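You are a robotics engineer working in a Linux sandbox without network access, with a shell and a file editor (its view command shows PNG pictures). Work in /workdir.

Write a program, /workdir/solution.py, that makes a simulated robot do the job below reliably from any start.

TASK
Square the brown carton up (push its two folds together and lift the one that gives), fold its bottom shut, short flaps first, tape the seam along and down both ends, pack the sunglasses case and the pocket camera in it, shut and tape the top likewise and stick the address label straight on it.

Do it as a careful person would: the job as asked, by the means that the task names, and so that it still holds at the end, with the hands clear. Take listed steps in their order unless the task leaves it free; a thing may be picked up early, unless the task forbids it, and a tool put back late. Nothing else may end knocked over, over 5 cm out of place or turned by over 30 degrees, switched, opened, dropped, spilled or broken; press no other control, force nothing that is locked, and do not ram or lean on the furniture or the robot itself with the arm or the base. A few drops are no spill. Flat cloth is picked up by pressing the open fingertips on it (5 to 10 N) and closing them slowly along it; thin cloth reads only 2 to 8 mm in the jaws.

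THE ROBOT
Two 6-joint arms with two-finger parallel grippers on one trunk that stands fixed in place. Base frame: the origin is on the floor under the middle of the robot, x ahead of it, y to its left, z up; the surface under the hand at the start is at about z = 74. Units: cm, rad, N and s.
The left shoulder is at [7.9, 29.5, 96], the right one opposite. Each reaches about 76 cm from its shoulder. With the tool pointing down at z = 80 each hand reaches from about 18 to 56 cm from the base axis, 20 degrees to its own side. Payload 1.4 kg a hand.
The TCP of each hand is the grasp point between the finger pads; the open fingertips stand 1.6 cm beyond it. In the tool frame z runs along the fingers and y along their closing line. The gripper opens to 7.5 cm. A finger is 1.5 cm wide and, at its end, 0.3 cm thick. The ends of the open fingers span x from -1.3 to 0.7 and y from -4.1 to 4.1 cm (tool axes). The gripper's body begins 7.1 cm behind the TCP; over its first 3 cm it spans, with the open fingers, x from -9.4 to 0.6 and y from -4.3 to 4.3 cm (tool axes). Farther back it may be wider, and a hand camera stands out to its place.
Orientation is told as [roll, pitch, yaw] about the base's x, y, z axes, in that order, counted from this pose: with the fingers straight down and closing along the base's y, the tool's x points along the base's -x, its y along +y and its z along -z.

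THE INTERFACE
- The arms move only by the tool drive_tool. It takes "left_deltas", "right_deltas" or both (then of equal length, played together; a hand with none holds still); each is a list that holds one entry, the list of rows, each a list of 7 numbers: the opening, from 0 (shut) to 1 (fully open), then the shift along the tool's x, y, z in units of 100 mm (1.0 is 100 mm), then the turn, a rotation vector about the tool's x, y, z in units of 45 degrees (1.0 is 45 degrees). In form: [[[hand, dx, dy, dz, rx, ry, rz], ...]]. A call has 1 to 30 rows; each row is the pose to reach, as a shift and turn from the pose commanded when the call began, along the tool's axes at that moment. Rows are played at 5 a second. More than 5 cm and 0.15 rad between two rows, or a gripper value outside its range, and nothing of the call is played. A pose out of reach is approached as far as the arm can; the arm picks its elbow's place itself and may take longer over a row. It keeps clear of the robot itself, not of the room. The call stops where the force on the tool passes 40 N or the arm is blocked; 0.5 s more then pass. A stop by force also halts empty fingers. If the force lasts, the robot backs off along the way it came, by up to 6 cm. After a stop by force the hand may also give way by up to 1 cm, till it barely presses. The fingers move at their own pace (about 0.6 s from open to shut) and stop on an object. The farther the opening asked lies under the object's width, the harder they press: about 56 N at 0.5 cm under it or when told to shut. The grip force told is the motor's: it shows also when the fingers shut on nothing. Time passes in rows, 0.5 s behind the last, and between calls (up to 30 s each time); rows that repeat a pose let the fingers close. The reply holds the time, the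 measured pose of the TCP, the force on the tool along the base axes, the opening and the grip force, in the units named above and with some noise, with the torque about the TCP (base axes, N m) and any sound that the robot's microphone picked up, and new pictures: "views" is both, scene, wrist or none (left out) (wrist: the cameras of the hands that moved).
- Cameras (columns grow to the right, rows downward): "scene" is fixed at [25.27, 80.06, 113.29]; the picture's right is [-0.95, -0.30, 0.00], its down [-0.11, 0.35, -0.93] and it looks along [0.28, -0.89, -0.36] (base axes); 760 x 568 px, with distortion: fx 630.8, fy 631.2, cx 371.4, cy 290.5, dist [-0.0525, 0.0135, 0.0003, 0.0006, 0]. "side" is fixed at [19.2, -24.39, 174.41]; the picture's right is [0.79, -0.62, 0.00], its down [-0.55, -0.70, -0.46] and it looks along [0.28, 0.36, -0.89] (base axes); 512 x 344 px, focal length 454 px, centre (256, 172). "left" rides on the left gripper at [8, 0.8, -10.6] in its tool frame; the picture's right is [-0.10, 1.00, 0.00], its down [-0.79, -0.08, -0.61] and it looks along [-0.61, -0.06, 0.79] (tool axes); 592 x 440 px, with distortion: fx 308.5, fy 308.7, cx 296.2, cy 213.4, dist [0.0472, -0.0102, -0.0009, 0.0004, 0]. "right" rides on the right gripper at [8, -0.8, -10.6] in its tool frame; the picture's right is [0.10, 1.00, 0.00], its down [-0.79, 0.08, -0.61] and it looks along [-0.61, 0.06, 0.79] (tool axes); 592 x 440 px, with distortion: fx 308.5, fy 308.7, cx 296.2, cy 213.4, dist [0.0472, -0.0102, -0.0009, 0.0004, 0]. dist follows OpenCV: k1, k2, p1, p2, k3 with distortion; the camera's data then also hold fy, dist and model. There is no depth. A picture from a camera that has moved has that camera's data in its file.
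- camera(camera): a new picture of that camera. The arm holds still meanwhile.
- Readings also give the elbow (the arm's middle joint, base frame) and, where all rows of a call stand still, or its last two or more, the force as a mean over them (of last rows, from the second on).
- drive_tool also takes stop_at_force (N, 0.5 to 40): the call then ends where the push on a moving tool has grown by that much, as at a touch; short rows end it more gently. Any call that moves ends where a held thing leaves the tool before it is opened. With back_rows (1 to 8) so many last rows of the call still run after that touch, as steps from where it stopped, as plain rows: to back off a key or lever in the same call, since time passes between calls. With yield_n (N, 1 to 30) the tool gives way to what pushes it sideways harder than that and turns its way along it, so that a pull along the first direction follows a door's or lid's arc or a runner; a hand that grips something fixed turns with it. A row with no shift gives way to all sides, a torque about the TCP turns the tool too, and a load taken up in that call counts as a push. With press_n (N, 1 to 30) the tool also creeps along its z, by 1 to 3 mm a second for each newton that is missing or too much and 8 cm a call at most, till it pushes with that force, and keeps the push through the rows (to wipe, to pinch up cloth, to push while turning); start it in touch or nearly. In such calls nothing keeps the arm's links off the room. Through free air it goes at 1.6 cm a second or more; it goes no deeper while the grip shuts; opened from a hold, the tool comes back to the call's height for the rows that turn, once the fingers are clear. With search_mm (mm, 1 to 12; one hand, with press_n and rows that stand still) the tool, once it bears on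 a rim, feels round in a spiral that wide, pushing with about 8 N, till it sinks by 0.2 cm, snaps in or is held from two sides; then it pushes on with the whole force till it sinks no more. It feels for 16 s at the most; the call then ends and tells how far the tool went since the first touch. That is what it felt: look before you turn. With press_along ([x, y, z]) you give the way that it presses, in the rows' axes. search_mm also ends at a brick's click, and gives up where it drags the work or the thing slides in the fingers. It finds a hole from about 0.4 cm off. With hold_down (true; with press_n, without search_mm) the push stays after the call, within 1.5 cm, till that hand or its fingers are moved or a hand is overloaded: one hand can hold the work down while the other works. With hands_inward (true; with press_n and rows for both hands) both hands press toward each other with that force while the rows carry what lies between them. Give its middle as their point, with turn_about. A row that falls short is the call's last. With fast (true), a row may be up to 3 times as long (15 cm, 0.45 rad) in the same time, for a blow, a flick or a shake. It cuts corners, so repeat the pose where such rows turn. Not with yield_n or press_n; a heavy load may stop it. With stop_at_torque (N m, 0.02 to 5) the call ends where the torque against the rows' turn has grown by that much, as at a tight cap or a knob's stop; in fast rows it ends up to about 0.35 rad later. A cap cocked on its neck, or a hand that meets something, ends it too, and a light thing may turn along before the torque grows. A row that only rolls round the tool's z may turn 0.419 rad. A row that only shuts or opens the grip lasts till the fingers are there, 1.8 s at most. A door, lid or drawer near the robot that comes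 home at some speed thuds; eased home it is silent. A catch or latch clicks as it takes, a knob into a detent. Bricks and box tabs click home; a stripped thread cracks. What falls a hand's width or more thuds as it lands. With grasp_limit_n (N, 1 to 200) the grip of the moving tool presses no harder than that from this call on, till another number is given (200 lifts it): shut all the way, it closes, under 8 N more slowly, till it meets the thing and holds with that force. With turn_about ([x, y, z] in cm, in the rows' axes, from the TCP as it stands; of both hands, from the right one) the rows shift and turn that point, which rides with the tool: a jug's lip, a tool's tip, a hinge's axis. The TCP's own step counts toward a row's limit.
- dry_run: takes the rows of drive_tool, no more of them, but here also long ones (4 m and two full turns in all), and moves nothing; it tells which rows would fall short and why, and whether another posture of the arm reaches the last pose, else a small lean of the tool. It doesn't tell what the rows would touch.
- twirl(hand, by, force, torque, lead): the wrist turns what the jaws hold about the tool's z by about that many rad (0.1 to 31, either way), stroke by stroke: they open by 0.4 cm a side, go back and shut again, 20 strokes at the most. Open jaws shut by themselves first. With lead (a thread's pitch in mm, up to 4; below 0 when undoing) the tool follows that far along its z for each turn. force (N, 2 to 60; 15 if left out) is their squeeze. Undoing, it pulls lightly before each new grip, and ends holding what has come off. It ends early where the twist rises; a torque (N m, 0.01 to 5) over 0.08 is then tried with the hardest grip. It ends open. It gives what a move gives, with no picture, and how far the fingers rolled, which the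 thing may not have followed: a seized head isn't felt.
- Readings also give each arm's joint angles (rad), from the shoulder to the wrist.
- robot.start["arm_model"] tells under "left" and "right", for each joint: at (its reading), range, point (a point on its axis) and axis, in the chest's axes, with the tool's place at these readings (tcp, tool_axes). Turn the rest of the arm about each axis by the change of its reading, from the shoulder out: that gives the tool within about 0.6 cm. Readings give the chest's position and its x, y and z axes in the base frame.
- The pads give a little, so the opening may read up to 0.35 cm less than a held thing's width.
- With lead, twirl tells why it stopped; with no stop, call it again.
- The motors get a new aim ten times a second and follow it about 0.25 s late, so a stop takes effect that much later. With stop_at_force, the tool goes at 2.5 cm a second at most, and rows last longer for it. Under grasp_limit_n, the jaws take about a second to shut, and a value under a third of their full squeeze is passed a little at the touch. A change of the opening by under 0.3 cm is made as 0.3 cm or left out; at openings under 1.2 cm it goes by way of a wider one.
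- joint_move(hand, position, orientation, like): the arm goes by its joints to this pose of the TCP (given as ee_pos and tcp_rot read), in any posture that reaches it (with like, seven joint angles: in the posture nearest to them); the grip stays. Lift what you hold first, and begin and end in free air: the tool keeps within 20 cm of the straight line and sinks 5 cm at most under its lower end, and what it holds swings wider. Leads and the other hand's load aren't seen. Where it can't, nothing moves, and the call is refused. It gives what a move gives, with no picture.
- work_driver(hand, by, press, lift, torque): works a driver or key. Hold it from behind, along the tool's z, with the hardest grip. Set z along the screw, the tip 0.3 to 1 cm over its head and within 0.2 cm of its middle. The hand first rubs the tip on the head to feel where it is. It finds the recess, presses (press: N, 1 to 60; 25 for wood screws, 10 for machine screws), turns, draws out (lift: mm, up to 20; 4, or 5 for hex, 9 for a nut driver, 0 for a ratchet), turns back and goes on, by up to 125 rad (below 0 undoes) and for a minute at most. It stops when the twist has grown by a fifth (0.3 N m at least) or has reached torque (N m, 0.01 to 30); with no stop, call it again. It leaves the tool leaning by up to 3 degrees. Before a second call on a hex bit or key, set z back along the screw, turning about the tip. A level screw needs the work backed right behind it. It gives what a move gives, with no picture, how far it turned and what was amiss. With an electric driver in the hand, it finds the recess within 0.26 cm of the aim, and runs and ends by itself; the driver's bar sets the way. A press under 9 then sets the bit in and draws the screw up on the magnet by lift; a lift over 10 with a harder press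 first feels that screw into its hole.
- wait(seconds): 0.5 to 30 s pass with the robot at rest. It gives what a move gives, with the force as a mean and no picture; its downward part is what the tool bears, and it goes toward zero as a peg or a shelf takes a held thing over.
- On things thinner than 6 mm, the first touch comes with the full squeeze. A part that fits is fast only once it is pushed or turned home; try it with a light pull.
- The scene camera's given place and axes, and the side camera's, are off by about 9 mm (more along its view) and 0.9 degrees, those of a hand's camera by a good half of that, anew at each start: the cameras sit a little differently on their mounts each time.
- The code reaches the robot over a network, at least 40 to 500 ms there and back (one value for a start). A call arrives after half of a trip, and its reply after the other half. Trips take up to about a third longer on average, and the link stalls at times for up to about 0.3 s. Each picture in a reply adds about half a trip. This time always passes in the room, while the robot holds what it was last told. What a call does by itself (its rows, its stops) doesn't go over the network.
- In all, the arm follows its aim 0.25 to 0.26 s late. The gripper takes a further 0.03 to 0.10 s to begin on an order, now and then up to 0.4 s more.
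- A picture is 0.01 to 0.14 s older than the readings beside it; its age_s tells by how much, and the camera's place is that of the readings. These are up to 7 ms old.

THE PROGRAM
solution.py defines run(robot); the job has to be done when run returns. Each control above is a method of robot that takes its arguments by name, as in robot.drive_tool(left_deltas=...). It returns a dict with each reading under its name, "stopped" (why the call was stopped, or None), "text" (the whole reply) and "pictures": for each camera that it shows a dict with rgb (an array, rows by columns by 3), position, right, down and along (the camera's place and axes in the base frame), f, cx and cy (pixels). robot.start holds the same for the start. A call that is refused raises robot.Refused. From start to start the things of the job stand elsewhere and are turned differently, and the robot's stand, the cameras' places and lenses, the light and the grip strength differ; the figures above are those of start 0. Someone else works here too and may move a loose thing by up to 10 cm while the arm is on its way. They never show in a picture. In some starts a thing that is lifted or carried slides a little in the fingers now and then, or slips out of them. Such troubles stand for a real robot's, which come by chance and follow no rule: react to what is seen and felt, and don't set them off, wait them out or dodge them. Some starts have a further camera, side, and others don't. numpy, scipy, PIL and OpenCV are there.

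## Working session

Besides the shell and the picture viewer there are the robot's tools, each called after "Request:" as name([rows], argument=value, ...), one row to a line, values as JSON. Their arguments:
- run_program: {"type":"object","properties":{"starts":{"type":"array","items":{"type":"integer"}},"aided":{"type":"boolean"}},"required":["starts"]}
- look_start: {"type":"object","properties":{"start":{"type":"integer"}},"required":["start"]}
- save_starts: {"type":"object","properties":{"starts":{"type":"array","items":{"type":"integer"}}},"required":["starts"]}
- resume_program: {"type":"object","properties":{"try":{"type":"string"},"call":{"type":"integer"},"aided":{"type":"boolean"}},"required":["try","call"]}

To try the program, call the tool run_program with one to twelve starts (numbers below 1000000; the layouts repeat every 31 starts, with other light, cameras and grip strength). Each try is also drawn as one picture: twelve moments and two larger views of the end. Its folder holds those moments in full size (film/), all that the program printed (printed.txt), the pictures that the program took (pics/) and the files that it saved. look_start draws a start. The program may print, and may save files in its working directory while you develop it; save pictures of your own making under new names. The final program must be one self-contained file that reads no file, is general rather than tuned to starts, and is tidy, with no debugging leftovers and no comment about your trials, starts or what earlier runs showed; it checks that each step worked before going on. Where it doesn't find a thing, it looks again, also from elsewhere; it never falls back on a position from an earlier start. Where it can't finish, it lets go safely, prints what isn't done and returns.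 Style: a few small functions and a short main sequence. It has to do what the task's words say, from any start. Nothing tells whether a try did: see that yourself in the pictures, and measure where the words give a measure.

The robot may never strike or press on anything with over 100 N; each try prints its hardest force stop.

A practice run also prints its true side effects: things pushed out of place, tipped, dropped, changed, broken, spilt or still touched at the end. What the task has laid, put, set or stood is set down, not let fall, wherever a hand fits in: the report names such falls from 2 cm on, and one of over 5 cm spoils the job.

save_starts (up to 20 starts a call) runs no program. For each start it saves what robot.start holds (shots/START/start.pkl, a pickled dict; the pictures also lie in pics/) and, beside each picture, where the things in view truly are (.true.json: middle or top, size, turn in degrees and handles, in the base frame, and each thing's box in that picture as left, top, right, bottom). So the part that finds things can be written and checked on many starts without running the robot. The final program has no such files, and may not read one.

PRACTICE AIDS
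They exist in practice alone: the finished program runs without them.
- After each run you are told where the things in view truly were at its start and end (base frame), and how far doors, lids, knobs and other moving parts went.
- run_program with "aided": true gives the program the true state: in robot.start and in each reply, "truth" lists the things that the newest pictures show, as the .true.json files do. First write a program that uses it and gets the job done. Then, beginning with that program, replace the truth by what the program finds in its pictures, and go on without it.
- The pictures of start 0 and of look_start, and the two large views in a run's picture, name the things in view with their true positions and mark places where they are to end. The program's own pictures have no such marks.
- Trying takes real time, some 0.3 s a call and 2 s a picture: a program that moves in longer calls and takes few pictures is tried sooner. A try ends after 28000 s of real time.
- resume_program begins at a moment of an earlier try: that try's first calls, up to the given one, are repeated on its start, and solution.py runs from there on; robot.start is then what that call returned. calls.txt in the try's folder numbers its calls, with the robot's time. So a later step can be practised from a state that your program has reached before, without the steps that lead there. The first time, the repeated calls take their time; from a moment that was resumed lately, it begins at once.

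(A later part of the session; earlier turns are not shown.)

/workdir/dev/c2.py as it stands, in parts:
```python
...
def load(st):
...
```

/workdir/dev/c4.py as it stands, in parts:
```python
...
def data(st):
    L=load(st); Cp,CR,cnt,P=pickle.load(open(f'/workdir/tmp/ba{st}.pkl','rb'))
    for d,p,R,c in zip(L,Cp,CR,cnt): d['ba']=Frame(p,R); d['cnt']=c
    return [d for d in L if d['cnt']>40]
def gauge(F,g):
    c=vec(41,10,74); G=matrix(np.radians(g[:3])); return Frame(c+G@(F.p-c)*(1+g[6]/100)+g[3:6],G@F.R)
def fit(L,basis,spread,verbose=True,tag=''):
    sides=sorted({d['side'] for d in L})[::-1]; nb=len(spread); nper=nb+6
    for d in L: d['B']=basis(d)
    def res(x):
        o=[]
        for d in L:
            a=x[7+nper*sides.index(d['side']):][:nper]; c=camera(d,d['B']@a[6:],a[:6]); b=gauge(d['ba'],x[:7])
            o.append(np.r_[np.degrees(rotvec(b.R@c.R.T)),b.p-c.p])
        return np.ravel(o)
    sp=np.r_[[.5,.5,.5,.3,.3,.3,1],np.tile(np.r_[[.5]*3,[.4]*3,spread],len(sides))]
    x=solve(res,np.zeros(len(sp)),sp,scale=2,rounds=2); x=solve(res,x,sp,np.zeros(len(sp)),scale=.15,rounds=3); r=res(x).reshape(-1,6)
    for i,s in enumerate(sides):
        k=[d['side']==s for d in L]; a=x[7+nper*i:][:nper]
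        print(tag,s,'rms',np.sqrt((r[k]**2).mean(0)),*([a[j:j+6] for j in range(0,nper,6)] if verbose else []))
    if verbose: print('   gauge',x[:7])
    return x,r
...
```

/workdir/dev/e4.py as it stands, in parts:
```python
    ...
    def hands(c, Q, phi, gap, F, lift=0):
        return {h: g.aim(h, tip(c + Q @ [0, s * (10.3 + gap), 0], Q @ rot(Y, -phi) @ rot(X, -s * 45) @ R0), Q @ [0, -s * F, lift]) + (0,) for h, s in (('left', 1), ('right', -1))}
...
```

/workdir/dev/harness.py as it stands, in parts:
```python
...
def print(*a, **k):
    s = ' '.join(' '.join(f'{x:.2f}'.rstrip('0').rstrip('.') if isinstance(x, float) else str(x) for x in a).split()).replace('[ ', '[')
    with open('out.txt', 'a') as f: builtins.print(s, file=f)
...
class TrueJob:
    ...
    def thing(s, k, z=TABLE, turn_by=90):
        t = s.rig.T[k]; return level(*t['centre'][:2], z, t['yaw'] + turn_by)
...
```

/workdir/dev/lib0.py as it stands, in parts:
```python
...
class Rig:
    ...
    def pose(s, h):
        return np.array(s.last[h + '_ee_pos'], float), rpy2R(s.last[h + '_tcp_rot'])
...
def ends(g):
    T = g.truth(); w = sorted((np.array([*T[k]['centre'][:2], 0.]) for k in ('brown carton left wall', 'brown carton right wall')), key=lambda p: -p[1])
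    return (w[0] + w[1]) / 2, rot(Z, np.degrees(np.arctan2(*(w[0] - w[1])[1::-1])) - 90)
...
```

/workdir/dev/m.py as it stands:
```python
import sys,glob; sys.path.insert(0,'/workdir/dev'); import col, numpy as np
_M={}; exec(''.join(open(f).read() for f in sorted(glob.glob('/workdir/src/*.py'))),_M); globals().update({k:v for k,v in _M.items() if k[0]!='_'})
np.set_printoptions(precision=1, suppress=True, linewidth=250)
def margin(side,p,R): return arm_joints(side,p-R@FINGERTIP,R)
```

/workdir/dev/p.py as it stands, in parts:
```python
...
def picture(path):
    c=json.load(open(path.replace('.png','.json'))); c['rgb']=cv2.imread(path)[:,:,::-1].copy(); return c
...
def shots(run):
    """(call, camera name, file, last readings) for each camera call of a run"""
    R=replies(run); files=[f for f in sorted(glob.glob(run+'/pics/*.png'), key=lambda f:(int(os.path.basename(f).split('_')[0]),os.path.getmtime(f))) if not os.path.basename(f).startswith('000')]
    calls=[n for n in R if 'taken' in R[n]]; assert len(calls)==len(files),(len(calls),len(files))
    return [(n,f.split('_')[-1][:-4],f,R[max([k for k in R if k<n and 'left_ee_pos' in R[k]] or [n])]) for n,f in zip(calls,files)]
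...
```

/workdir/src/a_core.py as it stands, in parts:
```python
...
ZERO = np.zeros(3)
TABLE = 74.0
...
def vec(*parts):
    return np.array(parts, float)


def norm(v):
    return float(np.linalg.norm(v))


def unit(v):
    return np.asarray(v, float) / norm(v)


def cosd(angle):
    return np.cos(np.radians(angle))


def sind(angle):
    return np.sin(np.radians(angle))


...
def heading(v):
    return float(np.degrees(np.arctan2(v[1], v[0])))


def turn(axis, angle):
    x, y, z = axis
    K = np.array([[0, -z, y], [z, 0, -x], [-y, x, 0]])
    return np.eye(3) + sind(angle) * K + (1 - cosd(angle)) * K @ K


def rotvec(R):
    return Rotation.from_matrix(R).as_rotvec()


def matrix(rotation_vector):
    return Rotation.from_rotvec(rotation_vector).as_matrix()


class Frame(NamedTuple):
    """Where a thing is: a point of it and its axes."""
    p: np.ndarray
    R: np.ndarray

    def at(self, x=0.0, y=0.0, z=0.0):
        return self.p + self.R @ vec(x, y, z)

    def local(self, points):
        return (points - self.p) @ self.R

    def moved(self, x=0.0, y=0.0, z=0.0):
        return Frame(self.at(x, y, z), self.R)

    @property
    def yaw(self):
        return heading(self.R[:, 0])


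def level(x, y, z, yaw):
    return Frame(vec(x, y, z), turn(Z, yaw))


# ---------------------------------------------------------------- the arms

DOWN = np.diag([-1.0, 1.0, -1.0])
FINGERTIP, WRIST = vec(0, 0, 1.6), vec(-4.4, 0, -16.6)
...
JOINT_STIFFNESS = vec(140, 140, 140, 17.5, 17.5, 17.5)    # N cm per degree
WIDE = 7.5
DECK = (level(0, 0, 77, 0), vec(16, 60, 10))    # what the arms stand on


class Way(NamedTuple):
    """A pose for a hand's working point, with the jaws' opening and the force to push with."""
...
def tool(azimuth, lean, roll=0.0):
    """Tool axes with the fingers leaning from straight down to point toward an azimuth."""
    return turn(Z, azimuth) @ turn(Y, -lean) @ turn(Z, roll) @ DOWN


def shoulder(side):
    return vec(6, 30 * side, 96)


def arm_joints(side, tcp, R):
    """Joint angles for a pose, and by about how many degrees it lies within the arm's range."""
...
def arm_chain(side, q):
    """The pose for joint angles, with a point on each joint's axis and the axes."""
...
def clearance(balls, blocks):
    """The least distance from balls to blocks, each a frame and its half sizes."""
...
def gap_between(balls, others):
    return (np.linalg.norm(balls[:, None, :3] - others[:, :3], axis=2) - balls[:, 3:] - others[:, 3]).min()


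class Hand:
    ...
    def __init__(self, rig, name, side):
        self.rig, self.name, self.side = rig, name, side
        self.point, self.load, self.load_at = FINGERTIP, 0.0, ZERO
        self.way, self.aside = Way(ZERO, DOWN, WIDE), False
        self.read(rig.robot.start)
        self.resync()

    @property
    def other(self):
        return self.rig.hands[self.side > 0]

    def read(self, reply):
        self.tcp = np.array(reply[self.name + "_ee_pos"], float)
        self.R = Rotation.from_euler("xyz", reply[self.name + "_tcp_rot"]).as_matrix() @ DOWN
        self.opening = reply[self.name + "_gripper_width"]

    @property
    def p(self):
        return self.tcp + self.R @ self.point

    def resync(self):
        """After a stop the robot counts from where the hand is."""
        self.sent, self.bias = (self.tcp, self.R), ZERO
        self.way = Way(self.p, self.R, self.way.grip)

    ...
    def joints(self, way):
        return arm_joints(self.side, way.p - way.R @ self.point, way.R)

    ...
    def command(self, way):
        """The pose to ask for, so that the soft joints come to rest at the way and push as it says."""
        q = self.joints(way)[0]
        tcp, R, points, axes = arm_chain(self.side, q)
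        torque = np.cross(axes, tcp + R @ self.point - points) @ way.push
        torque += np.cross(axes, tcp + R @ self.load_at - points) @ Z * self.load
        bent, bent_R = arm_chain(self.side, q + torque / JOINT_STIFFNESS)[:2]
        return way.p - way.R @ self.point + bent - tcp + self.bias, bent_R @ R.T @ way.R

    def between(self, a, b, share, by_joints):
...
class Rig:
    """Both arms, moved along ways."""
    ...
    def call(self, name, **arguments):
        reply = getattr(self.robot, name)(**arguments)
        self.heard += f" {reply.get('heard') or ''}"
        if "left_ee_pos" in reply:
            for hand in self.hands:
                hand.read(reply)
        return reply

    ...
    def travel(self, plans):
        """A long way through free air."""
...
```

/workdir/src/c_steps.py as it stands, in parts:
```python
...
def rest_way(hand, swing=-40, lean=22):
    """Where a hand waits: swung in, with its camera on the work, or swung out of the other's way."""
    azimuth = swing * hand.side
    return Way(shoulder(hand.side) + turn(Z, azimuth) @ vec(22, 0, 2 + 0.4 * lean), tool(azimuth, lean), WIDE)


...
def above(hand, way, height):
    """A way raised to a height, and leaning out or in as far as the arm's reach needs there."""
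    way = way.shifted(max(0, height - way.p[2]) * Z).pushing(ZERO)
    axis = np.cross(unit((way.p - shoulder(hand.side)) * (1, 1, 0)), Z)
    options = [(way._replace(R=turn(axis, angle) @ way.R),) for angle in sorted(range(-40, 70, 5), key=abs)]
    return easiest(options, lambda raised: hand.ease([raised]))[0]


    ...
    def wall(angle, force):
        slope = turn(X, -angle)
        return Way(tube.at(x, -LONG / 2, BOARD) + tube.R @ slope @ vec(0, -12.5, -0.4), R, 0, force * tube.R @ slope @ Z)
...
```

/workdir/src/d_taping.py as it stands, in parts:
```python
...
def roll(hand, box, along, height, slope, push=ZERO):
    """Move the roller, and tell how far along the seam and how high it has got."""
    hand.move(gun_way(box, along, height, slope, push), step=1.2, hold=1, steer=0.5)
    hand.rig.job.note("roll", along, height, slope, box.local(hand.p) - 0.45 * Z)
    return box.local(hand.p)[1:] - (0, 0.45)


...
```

View /workdir/tmp/m.png

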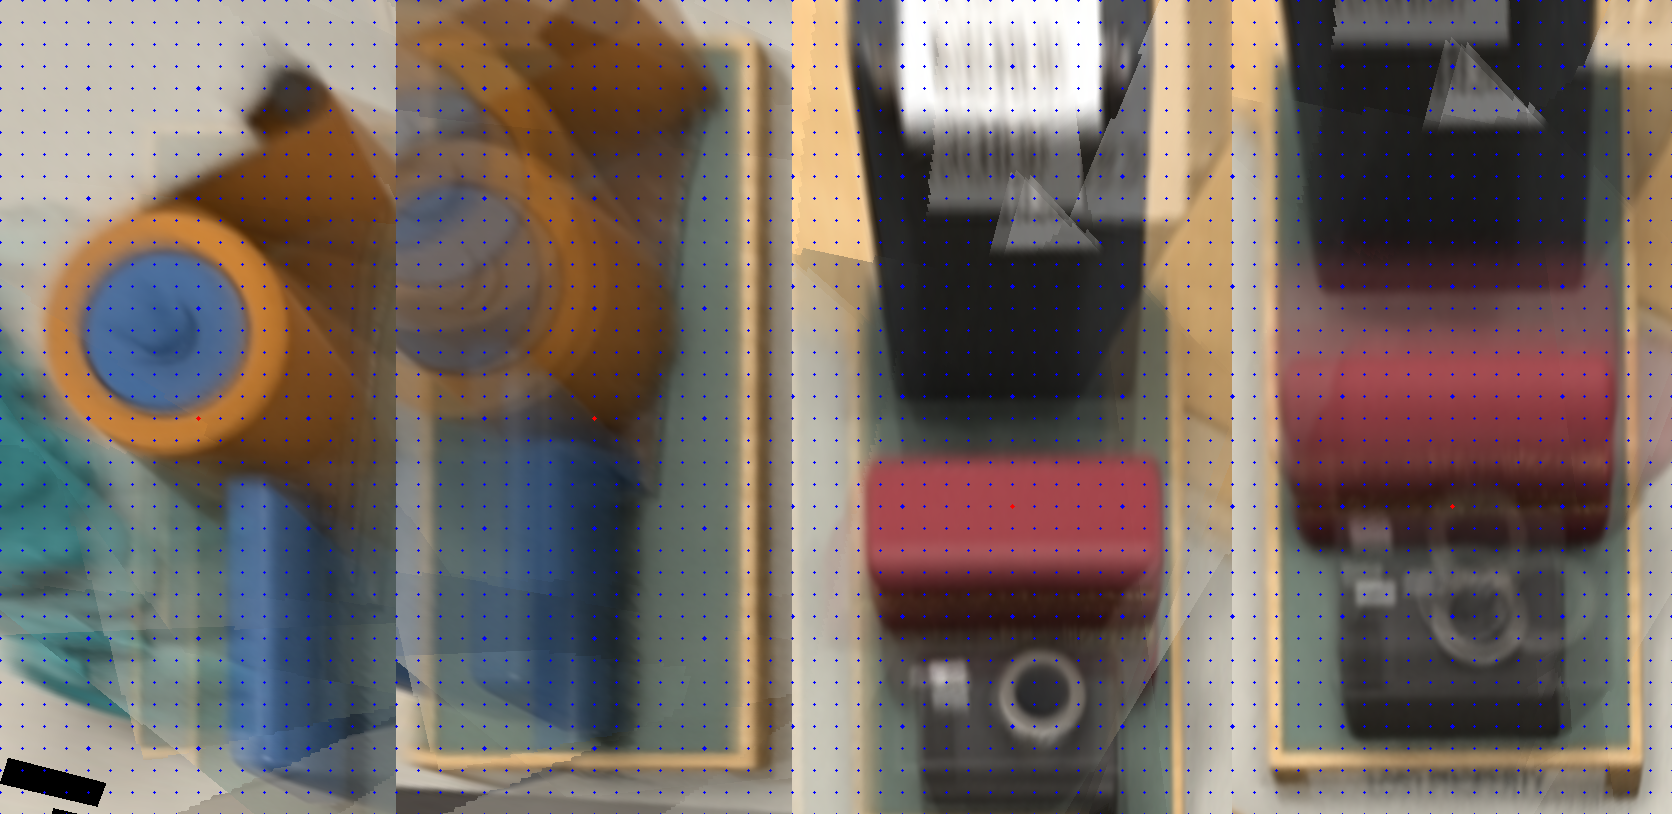

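```bash
cd /workdir; python3 - <<'E'
import re
s=open('src/a_core.py').read()
s=s.replace('''DECK = (level(0, 0, 77, 0), vec(16, 60, 10))    # what the arms stand on
''','''DECK = (level(0, 0, 77, 0), vec(16, 60, 10))    # what the arms stand on
SHOULDERS = [(level(6, y, 100, 0), vec(6, 6, 14)) for y in (-30, 30)]
''')
s=s.replace('''    @property
    def yaw(self):''','''    def turned(self, angle):
        return Frame(self.p, turn(Z, angle) @ self.R)

    def child(self, inner):
        """A frame that is given in this one's axes."""
        return Frame(self.at(*inner.p), self.R @ inner.R)

    def inverse(self):
        return Frame(-self.p @ self.R, self.R.T)

    @property
    def yaw(self):''')
s=s.replace('''        self.way, self.aside = Way(ZERO, DOWN, WIDE), False
        self.read(rig.robot.start)
        self.resync()
''','''        self.way, self.aside = Way(ZERO, DOWN, WIDE), False
        self.errors, self.grey = np.zeros(12), None    # the joints' offsets, the camera's turn and shift; its colour cast
        self.read(rig.robot.start)
        self.mount = self.reading.inverse().child(camera_frame(rig.robot.start["pictures"][name]))
        self.resync()
''')
s=s.replace('''        self.tcp = np.array(reply[self.name + "_ee_pos"], float)
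        self.R = Rotation.from_euler("xyz", reply[self.name + "_tcp_rot"]).as_matrix() @ DOWN
        self.opening = reply[self.name + "_gripper_width"]
''','''        self.reading = Frame(vec(*reply[self.name + "_ee_pos"]), Rotation.from_euler("xyz", reply[self.name + "_tcp_rot"]).as_matrix() @ DOWN)
        self.tcp, self.R = self.bent(self.reading, self.errors[:6])
        self.opening = reply[self.name + "_gripper_width"]

    def bent(self, pose, angles):
        """A pose of the tool after each joint has turned a little."""
        q = arm_joints(self.side, *pose)[0]
        (p0, R0), (p1, R1) = arm_chain(self.side, q)[:2], arm_chain(self.side, q + angles)[:2]
        return Frame(pose.p + p1 - p0, R1 @ R0.T @ pose.R)

    def camera(self, reading, errors):
        """Where the hand's camera truly is at a reading of the tool."""
        return self.bent(reading, errors[:6]).child(self.mount).child(Frame(errors[9:], matrix(np.radians(errors[6:9]))))

    def look(self):
        return View(self, self.rig.call("camera", camera=self.name)["pictures"][self.name])
''')
s=s.replace("self.sent, self.bias = (self.tcp, self.R), ZERO","self.sent, self.bias = self.reading, ZERO")
s=s.replace('''        q = self.joints(way)[0]
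        tcp, R, points, axes = arm_chain(self.side, q)
''','''        tcp, R, points, axes = arm_chain(self.side, self.joints(way)[0])
''')
s=s.replace('''        bent, bent_R = arm_chain(self.side, q + torque / JOINT_STIFFNESS)[:2]
        return way.p - way.R @ self.point + bent - tcp + self.bias, bent_R @ R.T @ way.R
''','''        p, R = self.bent(Frame(way.p - way.R @ self.point, way.R), torque / JOINT_STIFFNESS - self.errors[:6])
        return p + self.bias, R
''')
s=s.replace('''def level(x, y, z, yaw):
    return Frame(vec(x, y, z), turn(Z, yaw))
''','''def level(x, y, z, yaw):
    return Frame(vec(x, y, z), turn(Z, yaw))


def camera_frame(picture):
    return Frame(vec(*picture["position"]), matrix(rotvec(np.column_stack([picture[axis] for axis in ("right", "down", "along")]))))
''')
open('src/a_core.py','w').write(s)
E
cat > src/b1_sight.py <<'E'


# ---------------------------------------------------------------- seeing

# Each colour is a line between two shades (log red/green, log blue/green), a width, and a range of log brightness against the table's.
COLOURS = {"card": ((0.20, -0.42), (0.38, -0.80), 0.19, -1.7, 1), "tape": ((0.42, -1.02), (0.72, -1.60), 0.25, -2.2, 1),
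           "red": ((0.70, 0.10), (1.30, 0.25), 0.35, -2.6, 1), "blue": ((-0.35, 0.36), (-0.65, 0.60), 0.27, -2.0, 1),
           "green": ((-0.20, -0.08), (-0.36, -0.10), 0.15, -1.7, 1), "white": ((-0.02, 0.02), (0.02, -0.02), 0.16, -0.7, 1),
           "dark": ((-0.02, 0.02), (0.04, -0.06), 0.16, -5, -0.85)}
FINGERS = np.array([(0, 440), (0, 320), (185, 155), (235, 155), (235, 325), (345, 325), (345, 150), (400, 150), (592, 320), (592, 440)])


def soft(value):
    """A smooth step from 0 to 1 where the value turns positive."""
    return 0.5 + 0.5 * np.tanh(value)


def sample(image, pixels):
    """The values of an image at pixels (column, row), and 0 outside it."""
    return map_coordinates(image, (pixels[..., 1], pixels[..., 0]), order=1)


class Part(NamedTuple):
    """A convex piece of a thing."""
    colour: str
    corners: np.ndarray


def corners_of(parts):
    return np.vstack([part.corners for part in parts])


class Edges(NamedTuple):
    """Points on an outline, as mixes of the parts' corners, and where a picture shows them."""
    mix: np.ndarray
    normal: np.ndarray
    pixel: np.ndarray
    weight: np.ndarray
    in_sight: np.ndarray

    def misses(self, view, corners):
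        return ((view.project(self.mix @ corners) - self.pixel) * self.normal).sum(1) * self.weight

    def hits(self, view, corners):
        return (self.weight > 0) & (abs(self.misses(view, corners)) < 1.6)


class View:
    """A picture from a hand's camera, free of distortion and of colour cast, with the place it was taken from."""

    def __init__(self, hand, picture):
        self.hand, self.reading = hand, camera_frame(picture).child(hand.mount.inverse())
        self.camera, self.maps = hand.camera(self.reading, hand.errors), {}
        self.focal, self.centre = vec(picture["f"], picture.get("fy", picture["f"])), vec(picture["cx"], picture["cy"])
        lens = np.column_stack([np.diag(self.focal), self.centre]).tolist() + [[0, 0, 1]]
        self.rgb = cv2.undistort(np.asarray(picture["rgb"], np.uint8), np.array(lens), vec(*picture.get("dist", [0] * 5)))
        levels = np.log(cv2.GaussianBlur(self.rgb.astype(np.float32), (0, 0), 0.7) + 3)
        shade, light = levels[..., ::2] - levels[..., 1:2], levels[..., 1]
        if hand.grey is None:
            pale = (light > np.percentile(light, 60)) & (np.abs(shade).max(2) < 0.25)
            hand.grey = np.median(shade[pale], 0), np.median(light[pale])
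        self.shade, self.light = shade - hand.grey[0], light - hand.grey[1]
        fingers = cv2.fillPoly(np.zeros(light.shape, np.uint8), [FINGERS], 1) & (self.light < -0.6)
        self.clear = cv2.erode(np.float32(self.rgb.any(2) & ~fingers.astype(bool)), np.ones((5, 5)))

    def likeness(self, colour):
        if colour not in self.maps:
            a, b, width, darkest, lightest = map(np.float32, COLOURS[colour])
            share = ((self.shade - a) @ (b - a) / ((b - a) @ (b - a))).clip(0, 1)
            off = np.linalg.norm(self.shade - a - share[..., None] * (b - a), axis=2)
            self.maps[colour] = soft(3 - 3 * off / width) * soft(6 * (self.light - darkest)) * soft(6 * (lightest - self.light))
        return self.maps[colour]

    def project(self, points):
        local = self.camera.local(points)
        return self.centre + self.focal * local[..., :2] / local[..., 2:].clip(1.5)

    def share(self, colour, points):
        """How many of the points show a colour, and how many are in sight."""
        pixels = self.project(points)
        in_sight = sample(self.clear, pixels)
        return vec((sample(self.likeness(colour), pixels) * in_sight).sum(), in_sight.sum())

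    def outline(self, parts, colour, spacing):
        """Points along the outline of the parts of a colour, as mixes of corners, and their outward normals."""
        corners, mixes, normals, first = corners_of(parts), [], [], 0
        pixels, single, covered = self.project(corners), np.eye(len(corners)), np.zeros(self.light.shape, np.uint8)
        for part in parts:
            if part.colour == colour:
                ring = first + cv2.convexHull(np.float32(pixels[first:first + len(part.corners)]), returnPoints=False)[:, 0]
                cv2.fillConvexPoly(covered, np.int32(16 * pixels[ring]), 1, shift=4)
                for a, b in zip(ring, np.roll(ring, -1)):
                    count = int(norm(corners[b] - corners[a]) / spacing + 0.7)
                    shares = (np.arange(count)[:, None] + 0.5) / max(count, 1)
                    mixes.append((1 - shares) * single[a] + shares * single[b])
                    normals += [unit((pixels[b] - pixels[a])[::-1] * (1, -1))] * count
            first += len(part.corners)
        mix, normal = np.vstack(mixes), np.reshape(normals, (-1, 2))
        outer = sample(np.float32(covered), self.project(mix @ corners) + 2.5 * normal) < 0.3
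        return mix[outer], normal[outer]

    def agreement(self, parts, shifts):
        """For each shift of the parts, how much of their outline has their colour inside it and not outside."""
        total = 0
        for colour in {part.colour for part in parts}:
            mix, normal = self.outline(parts, colour, 1.6)
            pixels, likeness = self.project(mix @ corners_of(parts) + shifts[:, None]), cv2.blur(self.likeness(colour), (5, 5))
            inside, outside = sample(likeness, pixels - 6 * normal), sample(likeness, pixels + 6 * normal)
            total = total + ((inside * (1.3 - outside) - 0.3) * sample(self.clear, pixels + 6 * normal)).sum(1)
        return total

    def edges(self, parts, reach):
        """Where, within some pixels of the parts' outline, their colour ends."""
        found, steps = [], np.arange(-reach - 2, reach + 2.1, 0.5)
        for colour in {part.colour for part in parts}:
            mix, normal = self.outline(parts, colour, 0.7)
            pixel, offsets = self.project(mix @ corners_of(parts)), steps[4:-4]
            inside, clear = (sample(image, pixel[:, None] + steps[:, None] * normal[:, None]) for image in (self.likeness(colour), self.clear))
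            fall = (inside[:, :-8] - inside[:, 8:]).clip(0) * clear[:, 8:]
            best = (fall * np.exp(-0.5 * (offsets / reach) ** 2)).argmax(1)
            slope = (inside[:, 3:-5] - inside[:, 5:-3]).clip(0) * (abs(offsets - offsets[best, None]) <= 2) + 1e-9
            strength = fall[np.arange(len(best)), best]
            found.append((mix, normal, pixel + (slope @ offsets / slope.sum(1))[:, None] * normal, strength * (strength > 0.35), clear.min(1)))
        return Edges(*map(np.concatenate, zip(*found)))


def solve(misses, start, guess, spread, scale, rounds=2):
    """The numbers that make the misses least, keeping within about spread of the guess and making light of misses over scale."""
    numbers, spread = np.array(start, float), np.array(spread, float)
    for _ in range(rounds):
        now, step = misses(numbers), np.zeros(len(numbers))
        slopes = np.column_stack([(misses(numbers + 1e-3 * nudge) - now) * 1e3 for nudge in np.diag(spread)])
        for _ in range(4):
            trust = slopes.T / (scale ** 2 + (now + slopes @ step) ** 2)
            step = -np.linalg.solve(trust @ slopes + np.eye(len(step)), trust @ now + (numbers - guess) / spread)
        numbers = numbers + step * spread
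    return numbers


def fit(scene, guess, spread, views, reaches=(12, 8, 5, 3, 3)):
    """Change a scene's numbers until its outline lies on the edges in the views. Tells them, and which share of it does in each view."""
    numbers = guess
    for reach in reaches:
        edges = [view.edges(scene(numbers), reach) for view in views]

        def misses(trial):
            corners = corners_of(scene(trial))
            return np.concatenate([found.misses(view, corners) for found, view in zip(edges, views)])
        numbers = solve(misses, numbers, guess, spread, reach / 4)
    corners = corners_of(scene(numbers))
    return numbers, vec(*(found.hits(view, corners).sum() / max(found.in_sight.sum(), 0.6 * len(found.mix), 1) for found, view in zip(edges, views)))


def search(model, guess, views, span, turns):
    """The frame within a span of the guess, and turned by one of the turns, where a model agrees best with the views."""
    shifts = np.array(list(itertools.product(np.arange(-span, span + 0.1), np.arange(-span, span + 0.1), [0])))
    scores = np.array([sum(view.agreement(model(guess.turned(angle)), shifts) for view in views) for angle in turns])
    angle, shift = np.unravel_index(scores.argmax(), scores.shape)
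    return Frame(guess.p + shifts[shift], guess.turned(turns[angle]).R)
E
cat > src/b0_things.py <<'E'


# ---------------------------------------------------------------- the things

LONG, SHORT, HIGH, FLAP, BOARD = 20.0, 14.0, 10.1, 7.0, 0.35    # the carton
CARTON = vec(SHORT / 2 + BOARD, LONG / 2 + BOARD, HIGH / 2 + BOARD)
TRAY_TOP, TRAY = TABLE + 1.2, vec(16.5, 8.5, 0.6)
SIZES = {"case": vec(5.2, 14, 3.8), "camera": vec(5.6, 9.6, 3.4)}
LABEL_LENGTH, LABEL_WIDTH, LABEL_HEIGHT = 11.4, 7.6, TRAY_TOP + 7.5
ROLL, ROLLER, HANDLE = vec(4.1, 1.0, 0), vec(14.2, -5.1, 0), vec(-6, -1.7, -0.8)    # on the tape gun
ROLLER_RADIUS, GUN_HEIGHT, GUN_WEIGHT = 1.15, TRAY_TOP + 2.9, 4.9
TAPING_YAW = -42.0
E
sed -i '/^ROLL, ROLLER, HANDLE, GUN_WEIGHT/d; /^ROLLER_RADIUS = /d' src/d_taping.py
sed -i '/^TRAY_TOP = /d; /^SIZES = /d' src/e_packing.py
sed -i 's/^LABEL_LENGTH, LABEL_WIDTH, OFF_SEAM = .*/OFF_SEAM = 2.3/' src/f_label.py
cat > src/b2_models.py <<'E'


# ---------------------------------------------------------------- what the things look like

def block(colour, frame, xs, ys, zs):
    return Part(colour, frame.p + np.array(list(itertools.product(xs, ys, zs))) @ frame.R.T)


def disc(colour, frame, radius, zs):
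    return Part(colour, np.array([frame.at(radius * cosd(angle), radius * sind(angle), z) for angle in range(0, 360, 15) for z in zs]))


def rounded(colour, frame, size, bevel):
    corners = [block(colour, frame, *np.outer(size / 2 - bevel * (1 - axis), (-1, 1))).corners for axis in (X, Y, Z)]
    return Part(colour, np.vstack(corners))


def flat_parts(flat):
    """The flat carton's two layers. Its frame lies under the middle of the front wall."""
    def panel(y, z, slope, width, half, layer):
        frame = Frame(flat.at(0, y, z), flat.R @ turn(X, -slope))
        return [block("card", frame, (-half, half), (-width, 0), layer),
                block("card", frame, (-half - FLAP, half + FLAP), (BOARD - width, -BOARD), layer)]
    under, over, raised = (-BOARD, 0), (0, BOARD), BOARD + SHORT * sind(2)
    return (panel(LONG / 2, BOARD, 0, LONG, HIGH / 2, under) + panel(-LONG / 2, BOARD, 2, SHORT, HIGH / 2 - BOARD, under)
            + panel(LONG / 2, BOARD, 2, SHORT, HIGH / 2 - BOARD, over) + panel(LONG / 2 - SHORT, raised, 0, LONG, HIGH / 2, over))


def carton_parts(box, foot, shear, *angles):
    """The upright carton. Its frame lies amid the upper hinges; the angles are its left, right, far and near flap's."""
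    across = turn(Z, shear)
    slant = np.column_stack([across[:, 0], Y, Z])
    parts = [block("card", Frame(box.p, box.R @ slant), (-CARTON[0], CARTON[0]), (-CARTON[1], CARTON[1]), (-HIGH - min(foot, FLAP - BOARD), -BOARD / 2))]
    sides = [(across @ turn(Z, 90 * end), end * LONG / 2 * Y - BOARD * Z, SHORT) for end in (1, -1)]
    sides += [(turn(Z, 90 - 90 * end), end * SHORT / 2 * across[:, 0], LONG) for end in (1, -1)]
    for (outward, hinge, width), angle in zip(sides, angles):
        flap = box.child(Frame(hinge, outward @ turn(Y, -angle)))
        parts.append(block("card", flap, (0, BOARD), (BOARD - width / 2, width / 2 - BOARD), (0, FLAP)))
    return parts


def lying_parts(tube, foot, shear, *angles):
    """The carton on its side with its upper end toward the robot. The frame lies under the middle of its walls."""
    return carton_parts(Frame(tube.at(-HIGH / 2, 0, BOARD + SHORT / 2 * cosd(shear)), tube.R @ turn(Y, -90)), foot, shear, *angles)


def gun_parts(gun):
    return [block("blue", gun, (-15.35, -2.5), (-2.8, -0.6), (-1.6, 1.6)), disc("blue", gun.moved(*ROLL), 3.8, (2.4,)),
            disc("tape", gun.moved(*ROLL), 5.3, (-2.4, 2.4))]


def tray_parts(tray):
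    return [block("green", tray, (-15.8, 15.8), (-7.8, 7.8), (TRAY[2],))]


def item_parts(name, item):
    return [rounded({"case": "red", "camera": "dark"}[name], item, SIZES[name], {"case": 0.6, "camera": 0.25}[name])]


def label_parts(label):
    return [block("white", label, (-LABEL_LENGTH / 2, LABEL_LENGTH / 2), (-LABEL_WIDTH / 2, LABEL_WIDTH / 2), (0,))]
E
cat > src/b3_job.py <<'E'


# ---------------------------------------------------------------- finding the things

def viewing_way(point, azimuth, slant, distance, roll=0.0):
    """A pose that has a point in the free half of the hand's picture."""
    sight = tool(azimuth, slant, roll)
    R = sight @ turn(Y, 17)
    return Way(point - distance * sight[:, 2] + R @ vec(-8, 0, 12.2), R, WIDE)


def safe_to_look(hand, way, height=92):
    """Whether a hand can go to a way, over the things on the table and away from the robot itself."""
    if hand.joints(way)[1] < 9:
        return False
    balls = hand.balls(way)
    return ((balls[:, 2] - balls[:, 3]).min() > height and balls[:, 0].max() < 56 and clearance(balls, SHOULDERS) > 2
            and gap_between(balls, hand.other.balls(hand.other.way)) > 6)


def varied_viewpoints(hand, point, count):
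    """Poses to see a point from that differ as much as they can in every joint, in the order of the wrist's roll."""
    options = itertools.product(range(-180, 180, 20), (20, 35, 50, 62), (36, 46), (-90, -45, 0, 45, 90))
    ways = [way for way in (viewing_way(point, *option) for option in options) if safe_to_look(hand, way)]
    angles = np.array([hand.joints(way)[0] for way in ways])
    scaled, chosen = angles / angles.std(0), [0]
    while len(chosen) < count:
        chosen.append(np.linalg.norm(scaled[:, None] - scaled[chosen], axis=2).min(1).argmax())
    return [ways[k] for k in sorted(chosen, key=lambda k: angles[k, 5])]


def take_views(rig, hands):
    rig.call("wait", seconds=0.6)
    return [hand.look() for hand in hands]


def calibrate(rig, views, flat):
    """Work out the arms' errors from views of the flat carton. Tells where it lies and how well each view agrees."""
    def sighting(view):
        """The carton's edges in one view, wherever the arm's errors have put them."""
        rough = search(flat_parts, flat, [view], 7, range(-12, 13, 3))

        def scene(numbers):
            return flat_parts(rough.child(Frame(numbers[:3], matrix(np.radians(numbers[3:])))))
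        return view.edges(scene(fit(scene, np.zeros(6), (2, 2, 1, 3, 3, 3), [view])[0]), 3)

    def scene(numbers):
        for view in views:
            view.camera = view.hand.camera(view.reading, numbers[3:].reshape(2, 12)[int(view.hand.side < 0)])
        return corners_of(flat_parts(level(*numbers[:2], TABLE, numbers[2])))

    def misses(numbers):
        corners = scene(numbers)
        return np.concatenate([found.misses(view, corners) for found, view in zip(edges, views)])
    numbers = guess = np.r_[flat.p[:2], flat.yaw, np.zeros(24)]
    spread = np.r_[5, 5, 10, [1.3, 0.3, 0.3, 2, 1.2, 3, 0.3, 0.3, 0.3, 0.3, 0.3, 0.3] * 2] / 4
    edges = [sighting(view) for view in views]
    for scale in (20, 6, 2, 0.7, 0.7):
        numbers = solve(misses, numbers, guess, spread, scale, rounds=1)
        corners, flat = scene(numbers), level(*numbers[:2], TABLE, numbers[2])
        if scale <= 2:
            edges = [view.edges(flat_parts(flat), 3 + scale) for view in views]
    for hand, errors in zip(rig.hands, numbers[3:].reshape(2, 12)):
        hand.errors = errors
    return flat, vec(*(found.hits(view, corners).sum() / max(found.in_sight.sum(), 1) for found, view in zip(edges, views)))
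E
cat > dev/x10.py <<'E'
def experiment(job):
    rig = job.rig
    rig.travel({h: above(h, h.way, 103) for h in rig.hands})
    rig.travel({h: rest_way(h) for h in rig.hands})
    views = take_views(rig, rig.hands)
    flat = search(flat_parts, level(45, 20, TABLE, 0), views, 18, range(-40, 41, 5))
    print('rough', flat.p, flat.yaw); views = []
    for hand in rig.hands:
        rig.travel({hand.other: rest_way(hand.other, 15)})
        for way in varied_viewpoints(hand, flat.at(0, -7), 9):
            rig.travel({hand: way}); views += take_views(rig, [hand])
        rig.travel({hand: rest_way(hand, 15)})
    flat, q = calibrate(rig, views, flat)
    print('flat', flat.p, flat.yaw, (q * 100).round()); print(*[h.errors for h in rig.hands])
    for az, sl in ((0, 25), (0, 40), (-25, 35), (25, 35)):
        ways = {}
        for hand, pt in zip(rig.hands, (vec(45, 42, 78), vec(48, -25, 78))):
            w = viewing_way(pt, heading(pt - shoulder(hand.side)) + az, sl, 42)
            if safe_to_look(hand, w): ways[hand] = w
        if ways: rig.travel(ways); take_views(rig, list(ways))
    rig.travel({h: rest_way(h) for h in rig.hands}); take_views(rig, rig.hands)
E
cat dev/mock; cat > dev/c9.py <<'E'
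from p import *
import time, types
class Robot:
    def __init__(s,st): s.start=pickle.load(open(f'/workdir/shots/{st%31}/start.pkl','rb'))
def load_views(run,st):
    rig=Rig(Robot(st)); return rig,[View(rig.hands[name=='right'],picture(f)) for n,name,f,r in shots(run) if name!='scene']
def tips(rig):
    W=[(0,Way(vec(42,30,74),tool(-90,19,90))),(1,Way(vec(42,-5,74),tool(90,19,-90))),(1,Way(vec(43,0,95),tool(90,40))),(1,Way(vec(48,-25,77),tool(90,-13))),(0,Way(vec(38,40,77),tool(-55,0,180)))]
    return np.array([rig.hands[i].bent(Frame(w.p-w.R@FINGERTIP,w.R),rig.hands[i].errors[:6]).at(*FINGERTIP)-w.p for i,w in W])
if __name__=='__main__':
  np.set_printoptions(precision=2); rng=np.random.default_rng(0)
  for st in (15,26):
    rig,V=load_views(f'/workdir/runs/059_start{st}',st); T=col.scene(st); V=V[8:]; f0=level(*T['c'][:2]+(1,-1),TABLE,T['yaw']+2)
    print(st,'truth',T['c'],T['yaw']); ref=None
    for k in (26,9,9,9,9):
        for h in rig.hands: h.errors=np.zeros(12)
        S=[v for s in (1,-1) for v in rng.permutation([v for v in V if v.hand.side==s])[:k]]
        for v in S: v.camera=v.hand.camera(v.reading,v.hand.errors)
        t=time.time(); flat,q=calibrate(rig,S,f0); tp=tips(rig); ref=tp if ref is None else ref
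        print(k,f'{time.time()-t:.0f}s',flat.p[:2],round(flat.yaw,1),'q',q.min().round(2),'tip dev',np.linalg.norm(tp-ref,axis=1), *([h.errors for h in rig.hands]+[tp.ravel()] if k==26 else []))
E
cd dev; python3 c9.py
```

```text
#!/usr/bin/env python3
# mock [layouts]: plays solution.py on an ideal robot; reports the worst reach margin and gaps per step
import sys,os,pickle,builtins,glob,json,inspect
import numpy as np
sys.path.insert(0,'/workdir/dev'); import col
os.makedirs('/workdir/tmp/dry',exist_ok=True); os.chdir('/workdir/tmp/dry')
M={}; exec(compile(open('/workdir/solution.py').read(),'sol','exec'),M); M['MOCK']=True; M['RESUME']=None; M['print']=lambda *a,**k: print(*a) if 'Traceback' in str(a[0]) or 'File' in str(a[0]) else None
Z=M['Z']; vec=M['vec']; Frame=M['Frame']
class Mock:
    def __init__(s,n):
        s.start=pickle.load(open(f'/workdir/shots/{n}/start.pkl','rb')); S=col.scene(n); T=S['T']
        if 'blue tape gun' not in T:
            p=S['c']+S['Q']@[0,10,0]; T['blue tape gun']={'name':'blue tape gun','centre':[S['c'][0]+3,p[1]+abs(S['Q'][1,0])*12+11,78.1],'yaw':0}
        s.start['truth']=list(T.values()); s.r={k:v for k,v in s.start.items() if k!='truth'}; s.worst={}; s.S=S; s.calls=0; s.pushed={}; s.rows=0
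        s.c={h:(np.array(s.r[h+'_ee_pos']),col.rpy2R(s.r[h+'_tcp_rot']),7.5) for h in col.HANDS}
    def low(s,kind,v,lim):
        if v<lim:
            st=[f for f in inspect.stack(0) if f.filename=='sol' and 'job' in f.frame.f_locals and f.function not in('call','approach','withdraw','step','run','experiment')]
            k=(st[0].function if st else '-',kind); 
            if v<s.worst.get(k,(99,))[0]: s.worst[k]=(round(float(v),1),st[0].lineno if st else 0)
    def drive_tool(s,**kw):
        s.calls+=1; job=inspect.stack(0)[2].frame.f_locals['self'].job; rig=job.rig
        rows={h:kw[h+'_deltas'][0] for h in col.HANDS if h+'_deltas' in kw}; c0=dict(s.c); n=len(next(iter(rows.values()))); s.rows+=n+3
        for i in range(n):
            for h,rr in rows.items():
                p0,R0,_=c0[h]; s.c[h]=(p0+R0@np.array(rr[i][1:4])*10,R0@M['matrix'](np.array(rr[i][4:])*np.pi/4),round(rr[i][0]*7.5))
            if i%2 and i<n-1: continue
            A={}
            for h,H in zip(col.HANDS,rig.hands):
                A[h],m=col.arm(h,*s.c[h])
                if h in rows:
                    s.low(h[0]+'.reach',M['arm_joints'](H.side,*s.c[h][:2])[1],3)
                    N=A[h][np.linalg.norm(A[h][:,:3]-s.c[h][0],axis=1)<26]; s.low(h[0]+'.deck',M['clearance'](N,[M['DECK']]),0.5)
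                    if not H.way.push.any() and not s.pushed.get(h):
                        B=A[h]
                        if h=='left' and np.linalg.norm(H.point)>10: B=np.vstack([B,col.put(col.GUN,s.c[h][0]+s.c[h][1]@H.point,s.c[h][1]@M['GUN_AXES'])]); A[h]=B
                        B=B[np.linalg.norm(B[:,:3]-s.c[h][0],axis=1)>(3+s.c[h][2]/3 if 'grasp_limit_n' not in kw else 9)]
                        if hasattr(job,'tray'): s.low(h[0]+'.things',M['clearance'](B,job.blocks()),0)
                        N=B[np.linalg.norm(B[:,:3]-s.c[h][0],axis=1)<26]
                        s.low(h[0]+'.table',(B[:,2]-B[:,3]).min()-74,0.5)
                        s.low(h[0]+'.leaflet',M['clearance'](N,[(Frame(vec(max(62,s.S['c'][0]+17)+6.3,s.S['c'][1]-7,87),M['turn'](M['Y'],25)),vec(0.3,24,15))]),0.5)
            if len(rows)==2 or not any(H.way.push.any() for H in rig.hands) or 1:
                if not all(H.way.push.any() for H in rig.hands): s.low('arms',col.gap(A['left'],A['right']),1)
        for h,H in zip(col.HANDS,rig.hands):
            s.pushed[h]=H.way.push.any(); s.r[h+'_ee_pos']=list(H.way.p-H.way.R@H.point); s.r[h+'_tcp_rot']=list(col.R2rpy(H.way.R)); s.r[h+'_gripper_width']=H.way.grip
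        s.r.update(stopped=None,text='',pictures={}); return dict(s.r)
    def wait(s,**kw): return dict(s.r,stopped=None,text='')
    def camera(s,camera): return dict(stopped=None,text='',pictures={camera:None})
_of=M['open_fold']
def of(job,flat,h,f):
    return _of(job,flat,h,f)
W={}
M["Rig"].T0=1
def one(n):
    m=Mock(n); M['run'](m); return n,m.worst,m.calls,m.rows
import multiprocessing as mp
for n,w,calls,rows in mp.Pool(os.cpu_count()).map(one,[int(a) for a in sys.argv[1:]] or range(31)):
    for k,v in w.items(): W.setdefault(k,[]).append((v[0],n,v[1]))
print('calls',calls,'seconds',rows/5)
for k,v in W.items(): v.sort(); print(*k,len(v),' '.join(f'{n}:{x}@{l}' for x,n,l in v[:5]))
15 truth [42.8  9.9  0. ] -3.0
26 7s [43.08  9.6 ] -3.7 q 0.28 tip dev [0. 0. 0. 0. 0.] [-0.02  0.13 -0.23 -0.51 -0.32  0.35 -0.1   0.33  0.37 -0.39  0.18  0.52] [-1.87  0.24 -0.02  1.55  1.15 -3.33 -0.4  -0.15 -0.13  0.18  0.32  0.12] [ 0.34 -0.08 -0.03 -0.02 -0.94  0.08 -0.07 -1.24 -0.21 -0.92 -1.23 -0.22  0.39  0.06  0.04]
9 3s [43.02  9.81] -3.2 q 0.54 tip dev [0.15 0.15 0.18 0.19 0.11]
9 2s [43.2   9.64] -3.9 q 0.26 tip dev [0.13 0.16 0.16 0.15 0.1 ]
9 3s [43.36  9.45] -4.1 q 0.51 tip dev [0.13 0.32 0.34 0.29 0.11]
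9 3s [43.09  9.71] -3.5 q 0.29 tip dev [0.08 0.12 0.13 0.14 0.08]
26 truth [41. 21.  0.] -4.0
26 8s [40.73 22.54] -1.4 q 0.6 tip dev [0. 0. 0. 0. 0.] [ 3.81 -0.02  0.08  1.57 -1.6   3.42 -0.31  0.58  0.3   0.37 -0.37  0.07] [ 1.55  0.27 -0.36 -3.3   0.9   1.99 -0.81 -0.12 -0.04 -0.31  0.1   0.83] [-0.64  1.53  0.4   0.57  1.75  0.02  0.41  1.99  0.55  1.36  1.9  -0.31 -0.95  1.47  0.09]
9 3s [40.71 22.49] -1.1 q 0.63 tip dev [0.13 0.06 0.04 0.03 0.12]
9 2s [40.78 22.23] -1.7 q 0.81 tip dev [0.29 0.24 0.26 0.28 0.25]
9 2s [40.6  22.38] -1.8 q 0.77 tip dev [0.25 0.14 0.16 0.14 0.25]
9 3s [40.94 22.37] -1.9 q 0.81 tip dev [0.13 0.18 0.2  0.21 0.12]
```

```bash
cd /workdir/dev; cat > c10.py <<'E'
from c4 import *
import c4,c2
def run(L,shift,tilt,tag):
    sides=sorted({d['side'] for d in L})[::-1]; nper=17
    def res(x):
        o=[]
        for d in L:
            a=x[7+nper*sides.index(d['side']):][:nper]; c=camera(d,a[:6],a[6:12]); b=gauge(d['ba'],x[:7]); s=shoulder(d['side']); G=matrix(np.radians([*a[15:17],0]))
            o.append(np.r_[np.degrees(rotvec(b.R@(G@c.R).T)),b.p-(s+G@(c.p-s))-a[12:15]])
        return np.ravel(o)
    sp=np.r_[[.3,.3,.1,.05,.05,.05,1],np.tile(np.r_[[3]*6,[.5]*3,[.4]*3,[shift]*3,[tilt]*2],len(sides))]
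    x=solve(res,np.zeros(len(sp)),np.zeros(len(sp)),sp,2,2); x=solve(res,x,np.zeros(len(sp)),sp,.12,3); r=res(x).reshape(-1,6)
    for i,s in enumerate(sides):
        k=[d['side']==s for d in L]; a=x[7+nper*i:][:nper]
        print(tag,s,'rms',np.sqrt((r[k]**2).mean(0)),'J',a[:6],'shift',a[12:15],'tilt',a[15:],'mount',a[6:12])
    print('  gauge',x[:7])
for st in (3,15,26):
    L=data(st); print('==',st); run(L,2,0.001,'shift'); run(L,2,1,'sh+tilt')
E
python3 c10.py
```

```text
Traceback (most recent call last):
  File "/workdir/dev/c10.py", line 18, in <module>
    L=data(st); print('==',st); run(L,2,0.001,'shift'); run(L,2,1,'sh+tilt')
  File "/workdir/dev/c4.py", line 3, in data
    L=load(st); Cp,CR,cnt,P=pickle.load(open(f'/workdir/tmp/ba{st}.pkl','rb'))
  File "/workdir/dev/c2.py", line 13, in load
    tcp,R,pts,axes=arm_chain(side,q); E=Edges(*d['E']); k=E.weight>0
                                        ~~~~~^^^^^^^^^
TypeError: Edges.__new__() missing 1 required positional argument: 'in_sight'
```

```bash
cd /workdir/dev; sed -i "s/E=Edges(\*d\['E'\])/E=Edges(*d['E'],d['E'][3])/" c2.py; sed -i 's/^def fit(L/_solve=solve\ndef fit(L/; s/x=solve(res,np.zeros(len(sp)),sp,scale=2,rounds=2); x=solve(res,x,sp,np.zeros(len(sp)),scale=.15,rounds=3)/z=np.zeros(len(sp)); x=solve(res,z,z,sp,2,2); x=solve(res,x,z,sp,.15,3)/' c4.py; python3 c10.py
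```

```text
== 3
shift 1 rms [0.12 0.08 0.16 0.08 0.07 0.07] J [-0.37  0.29 -0.53  0.56  0.97  3.14] shift [0.08 0.29 0.03] tilt [ 0. -0.] mount [-0.08  0.14 -0.03  0.21  0.09 -0.28]
  gauge [-0.19  0.29  0.   -0.   -0.   -0.   -1.14]
sh+tilt 1 rms [0.13 0.08 0.15 0.08 0.07 0.08] J [-0.4   0.31 -0.53  0.56  0.93  3.18] shift [-0.    0.25 -0.06] tilt [ 0.21 -0.31] mount [-0.07  0.13 -0.03  0.21  0.09 -0.27]
  gauge [-0.02  0.02  0.    0.   -0.    0.   -1.15]
== 15
shift 1 rms [0.14 0.13 0.13 0.05 0.1  0.1 ] J [ 0.13  0.44 -0.47 -0.32 -0.14  1.07] shift [-0.33  0.02  0.14] tilt [ 0. -0.] mount [ 0.3   0.21  0.22 -0.73 -0.29  0.2 ]
shift -1 rms [0.1  0.08 0.15 0.07 0.07 0.05] J [-0.39  0.37  0.79  0.85  1.19 -3.94] shift [ 0.74 -0.51  0.58] tilt [-0.  0.] mount [-0.16 -0.18 -0.07 -0.45  0.2  -0.06]
  gauge [-0.08  0.4  -0.   -0.    0.   -0.   -0.46]
sh+tilt 1 rms [0.15 0.13 0.11 0.05 0.08 0.07] J [ 0.05  0.47 -0.39 -0.46 -0.32  1.23] shift [-0.42  0.11  0.01] tilt [ 0.31 -0.45] mount [ 0.28  0.19  0.2  -0.74 -0.28  0.22]
sh+tilt -1 rms [0.08 0.07 0.14 0.07 0.06 0.06] J [-0.34  0.21  0.71  0.95  1.31 -4.05] shift [ 0.66 -0.58  0.27] tilt [-0.17 -0.33] mount [-0.19 -0.17 -0.06 -0.47  0.2  -0.08]
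  gauge [-0.01  0.07 -0.   -0.    0.   -0.   -0.5 ]
== 26
shift 1 rms [0.08 0.11 0.15 0.06 0.08 0.09] J [ 1.02  0.77 -0.78  2.09 -1.36  3.74] shift [ 0.66 -0.18 -0.19] tilt [ 0. -0.] mount [ 0.05  0.58  0.13 -0.02  0.41 -0.14]
shift -1 rms [0.12 0.16 0.14 0.06 0.06 0.05] J [-0.06  0.32  0.49 -3.87  0.93  1.26] shift [-1.13 -0.4   0.63] tilt [-0.  0.] mount [-0.7  -0.02  0.15 -0.69 -0.45  0.46]
  gauge [-0.19  0.49  0.    0.    0.   -0.   -0.04]
sh+tilt 1 rms [0.06 0.1  0.12 0.06 0.07 0.06] J [ 0.9   0.73 -0.59  1.93 -1.74  4.  ] shift [ 0.6  -0.07 -0.31] tilt [ 0.55 -0.6 ] mount [ 0.01  0.6   0.14 -0.03  0.43 -0.13]
sh+tilt -1 rms [0.09 0.06 0.14 0.07 0.06 0.06] J [-0.09 -0.1   0.42 -3.84  0.94  1.28] shift [-1.3  -0.45  0.22] tilt [-0.23 -0.15] mount [-0.7  -0.    0.16 -0.69 -0.45  0.4 ]
  gauge [-0.03  0.08  0.    0.    0.    0.   -0.03]
```

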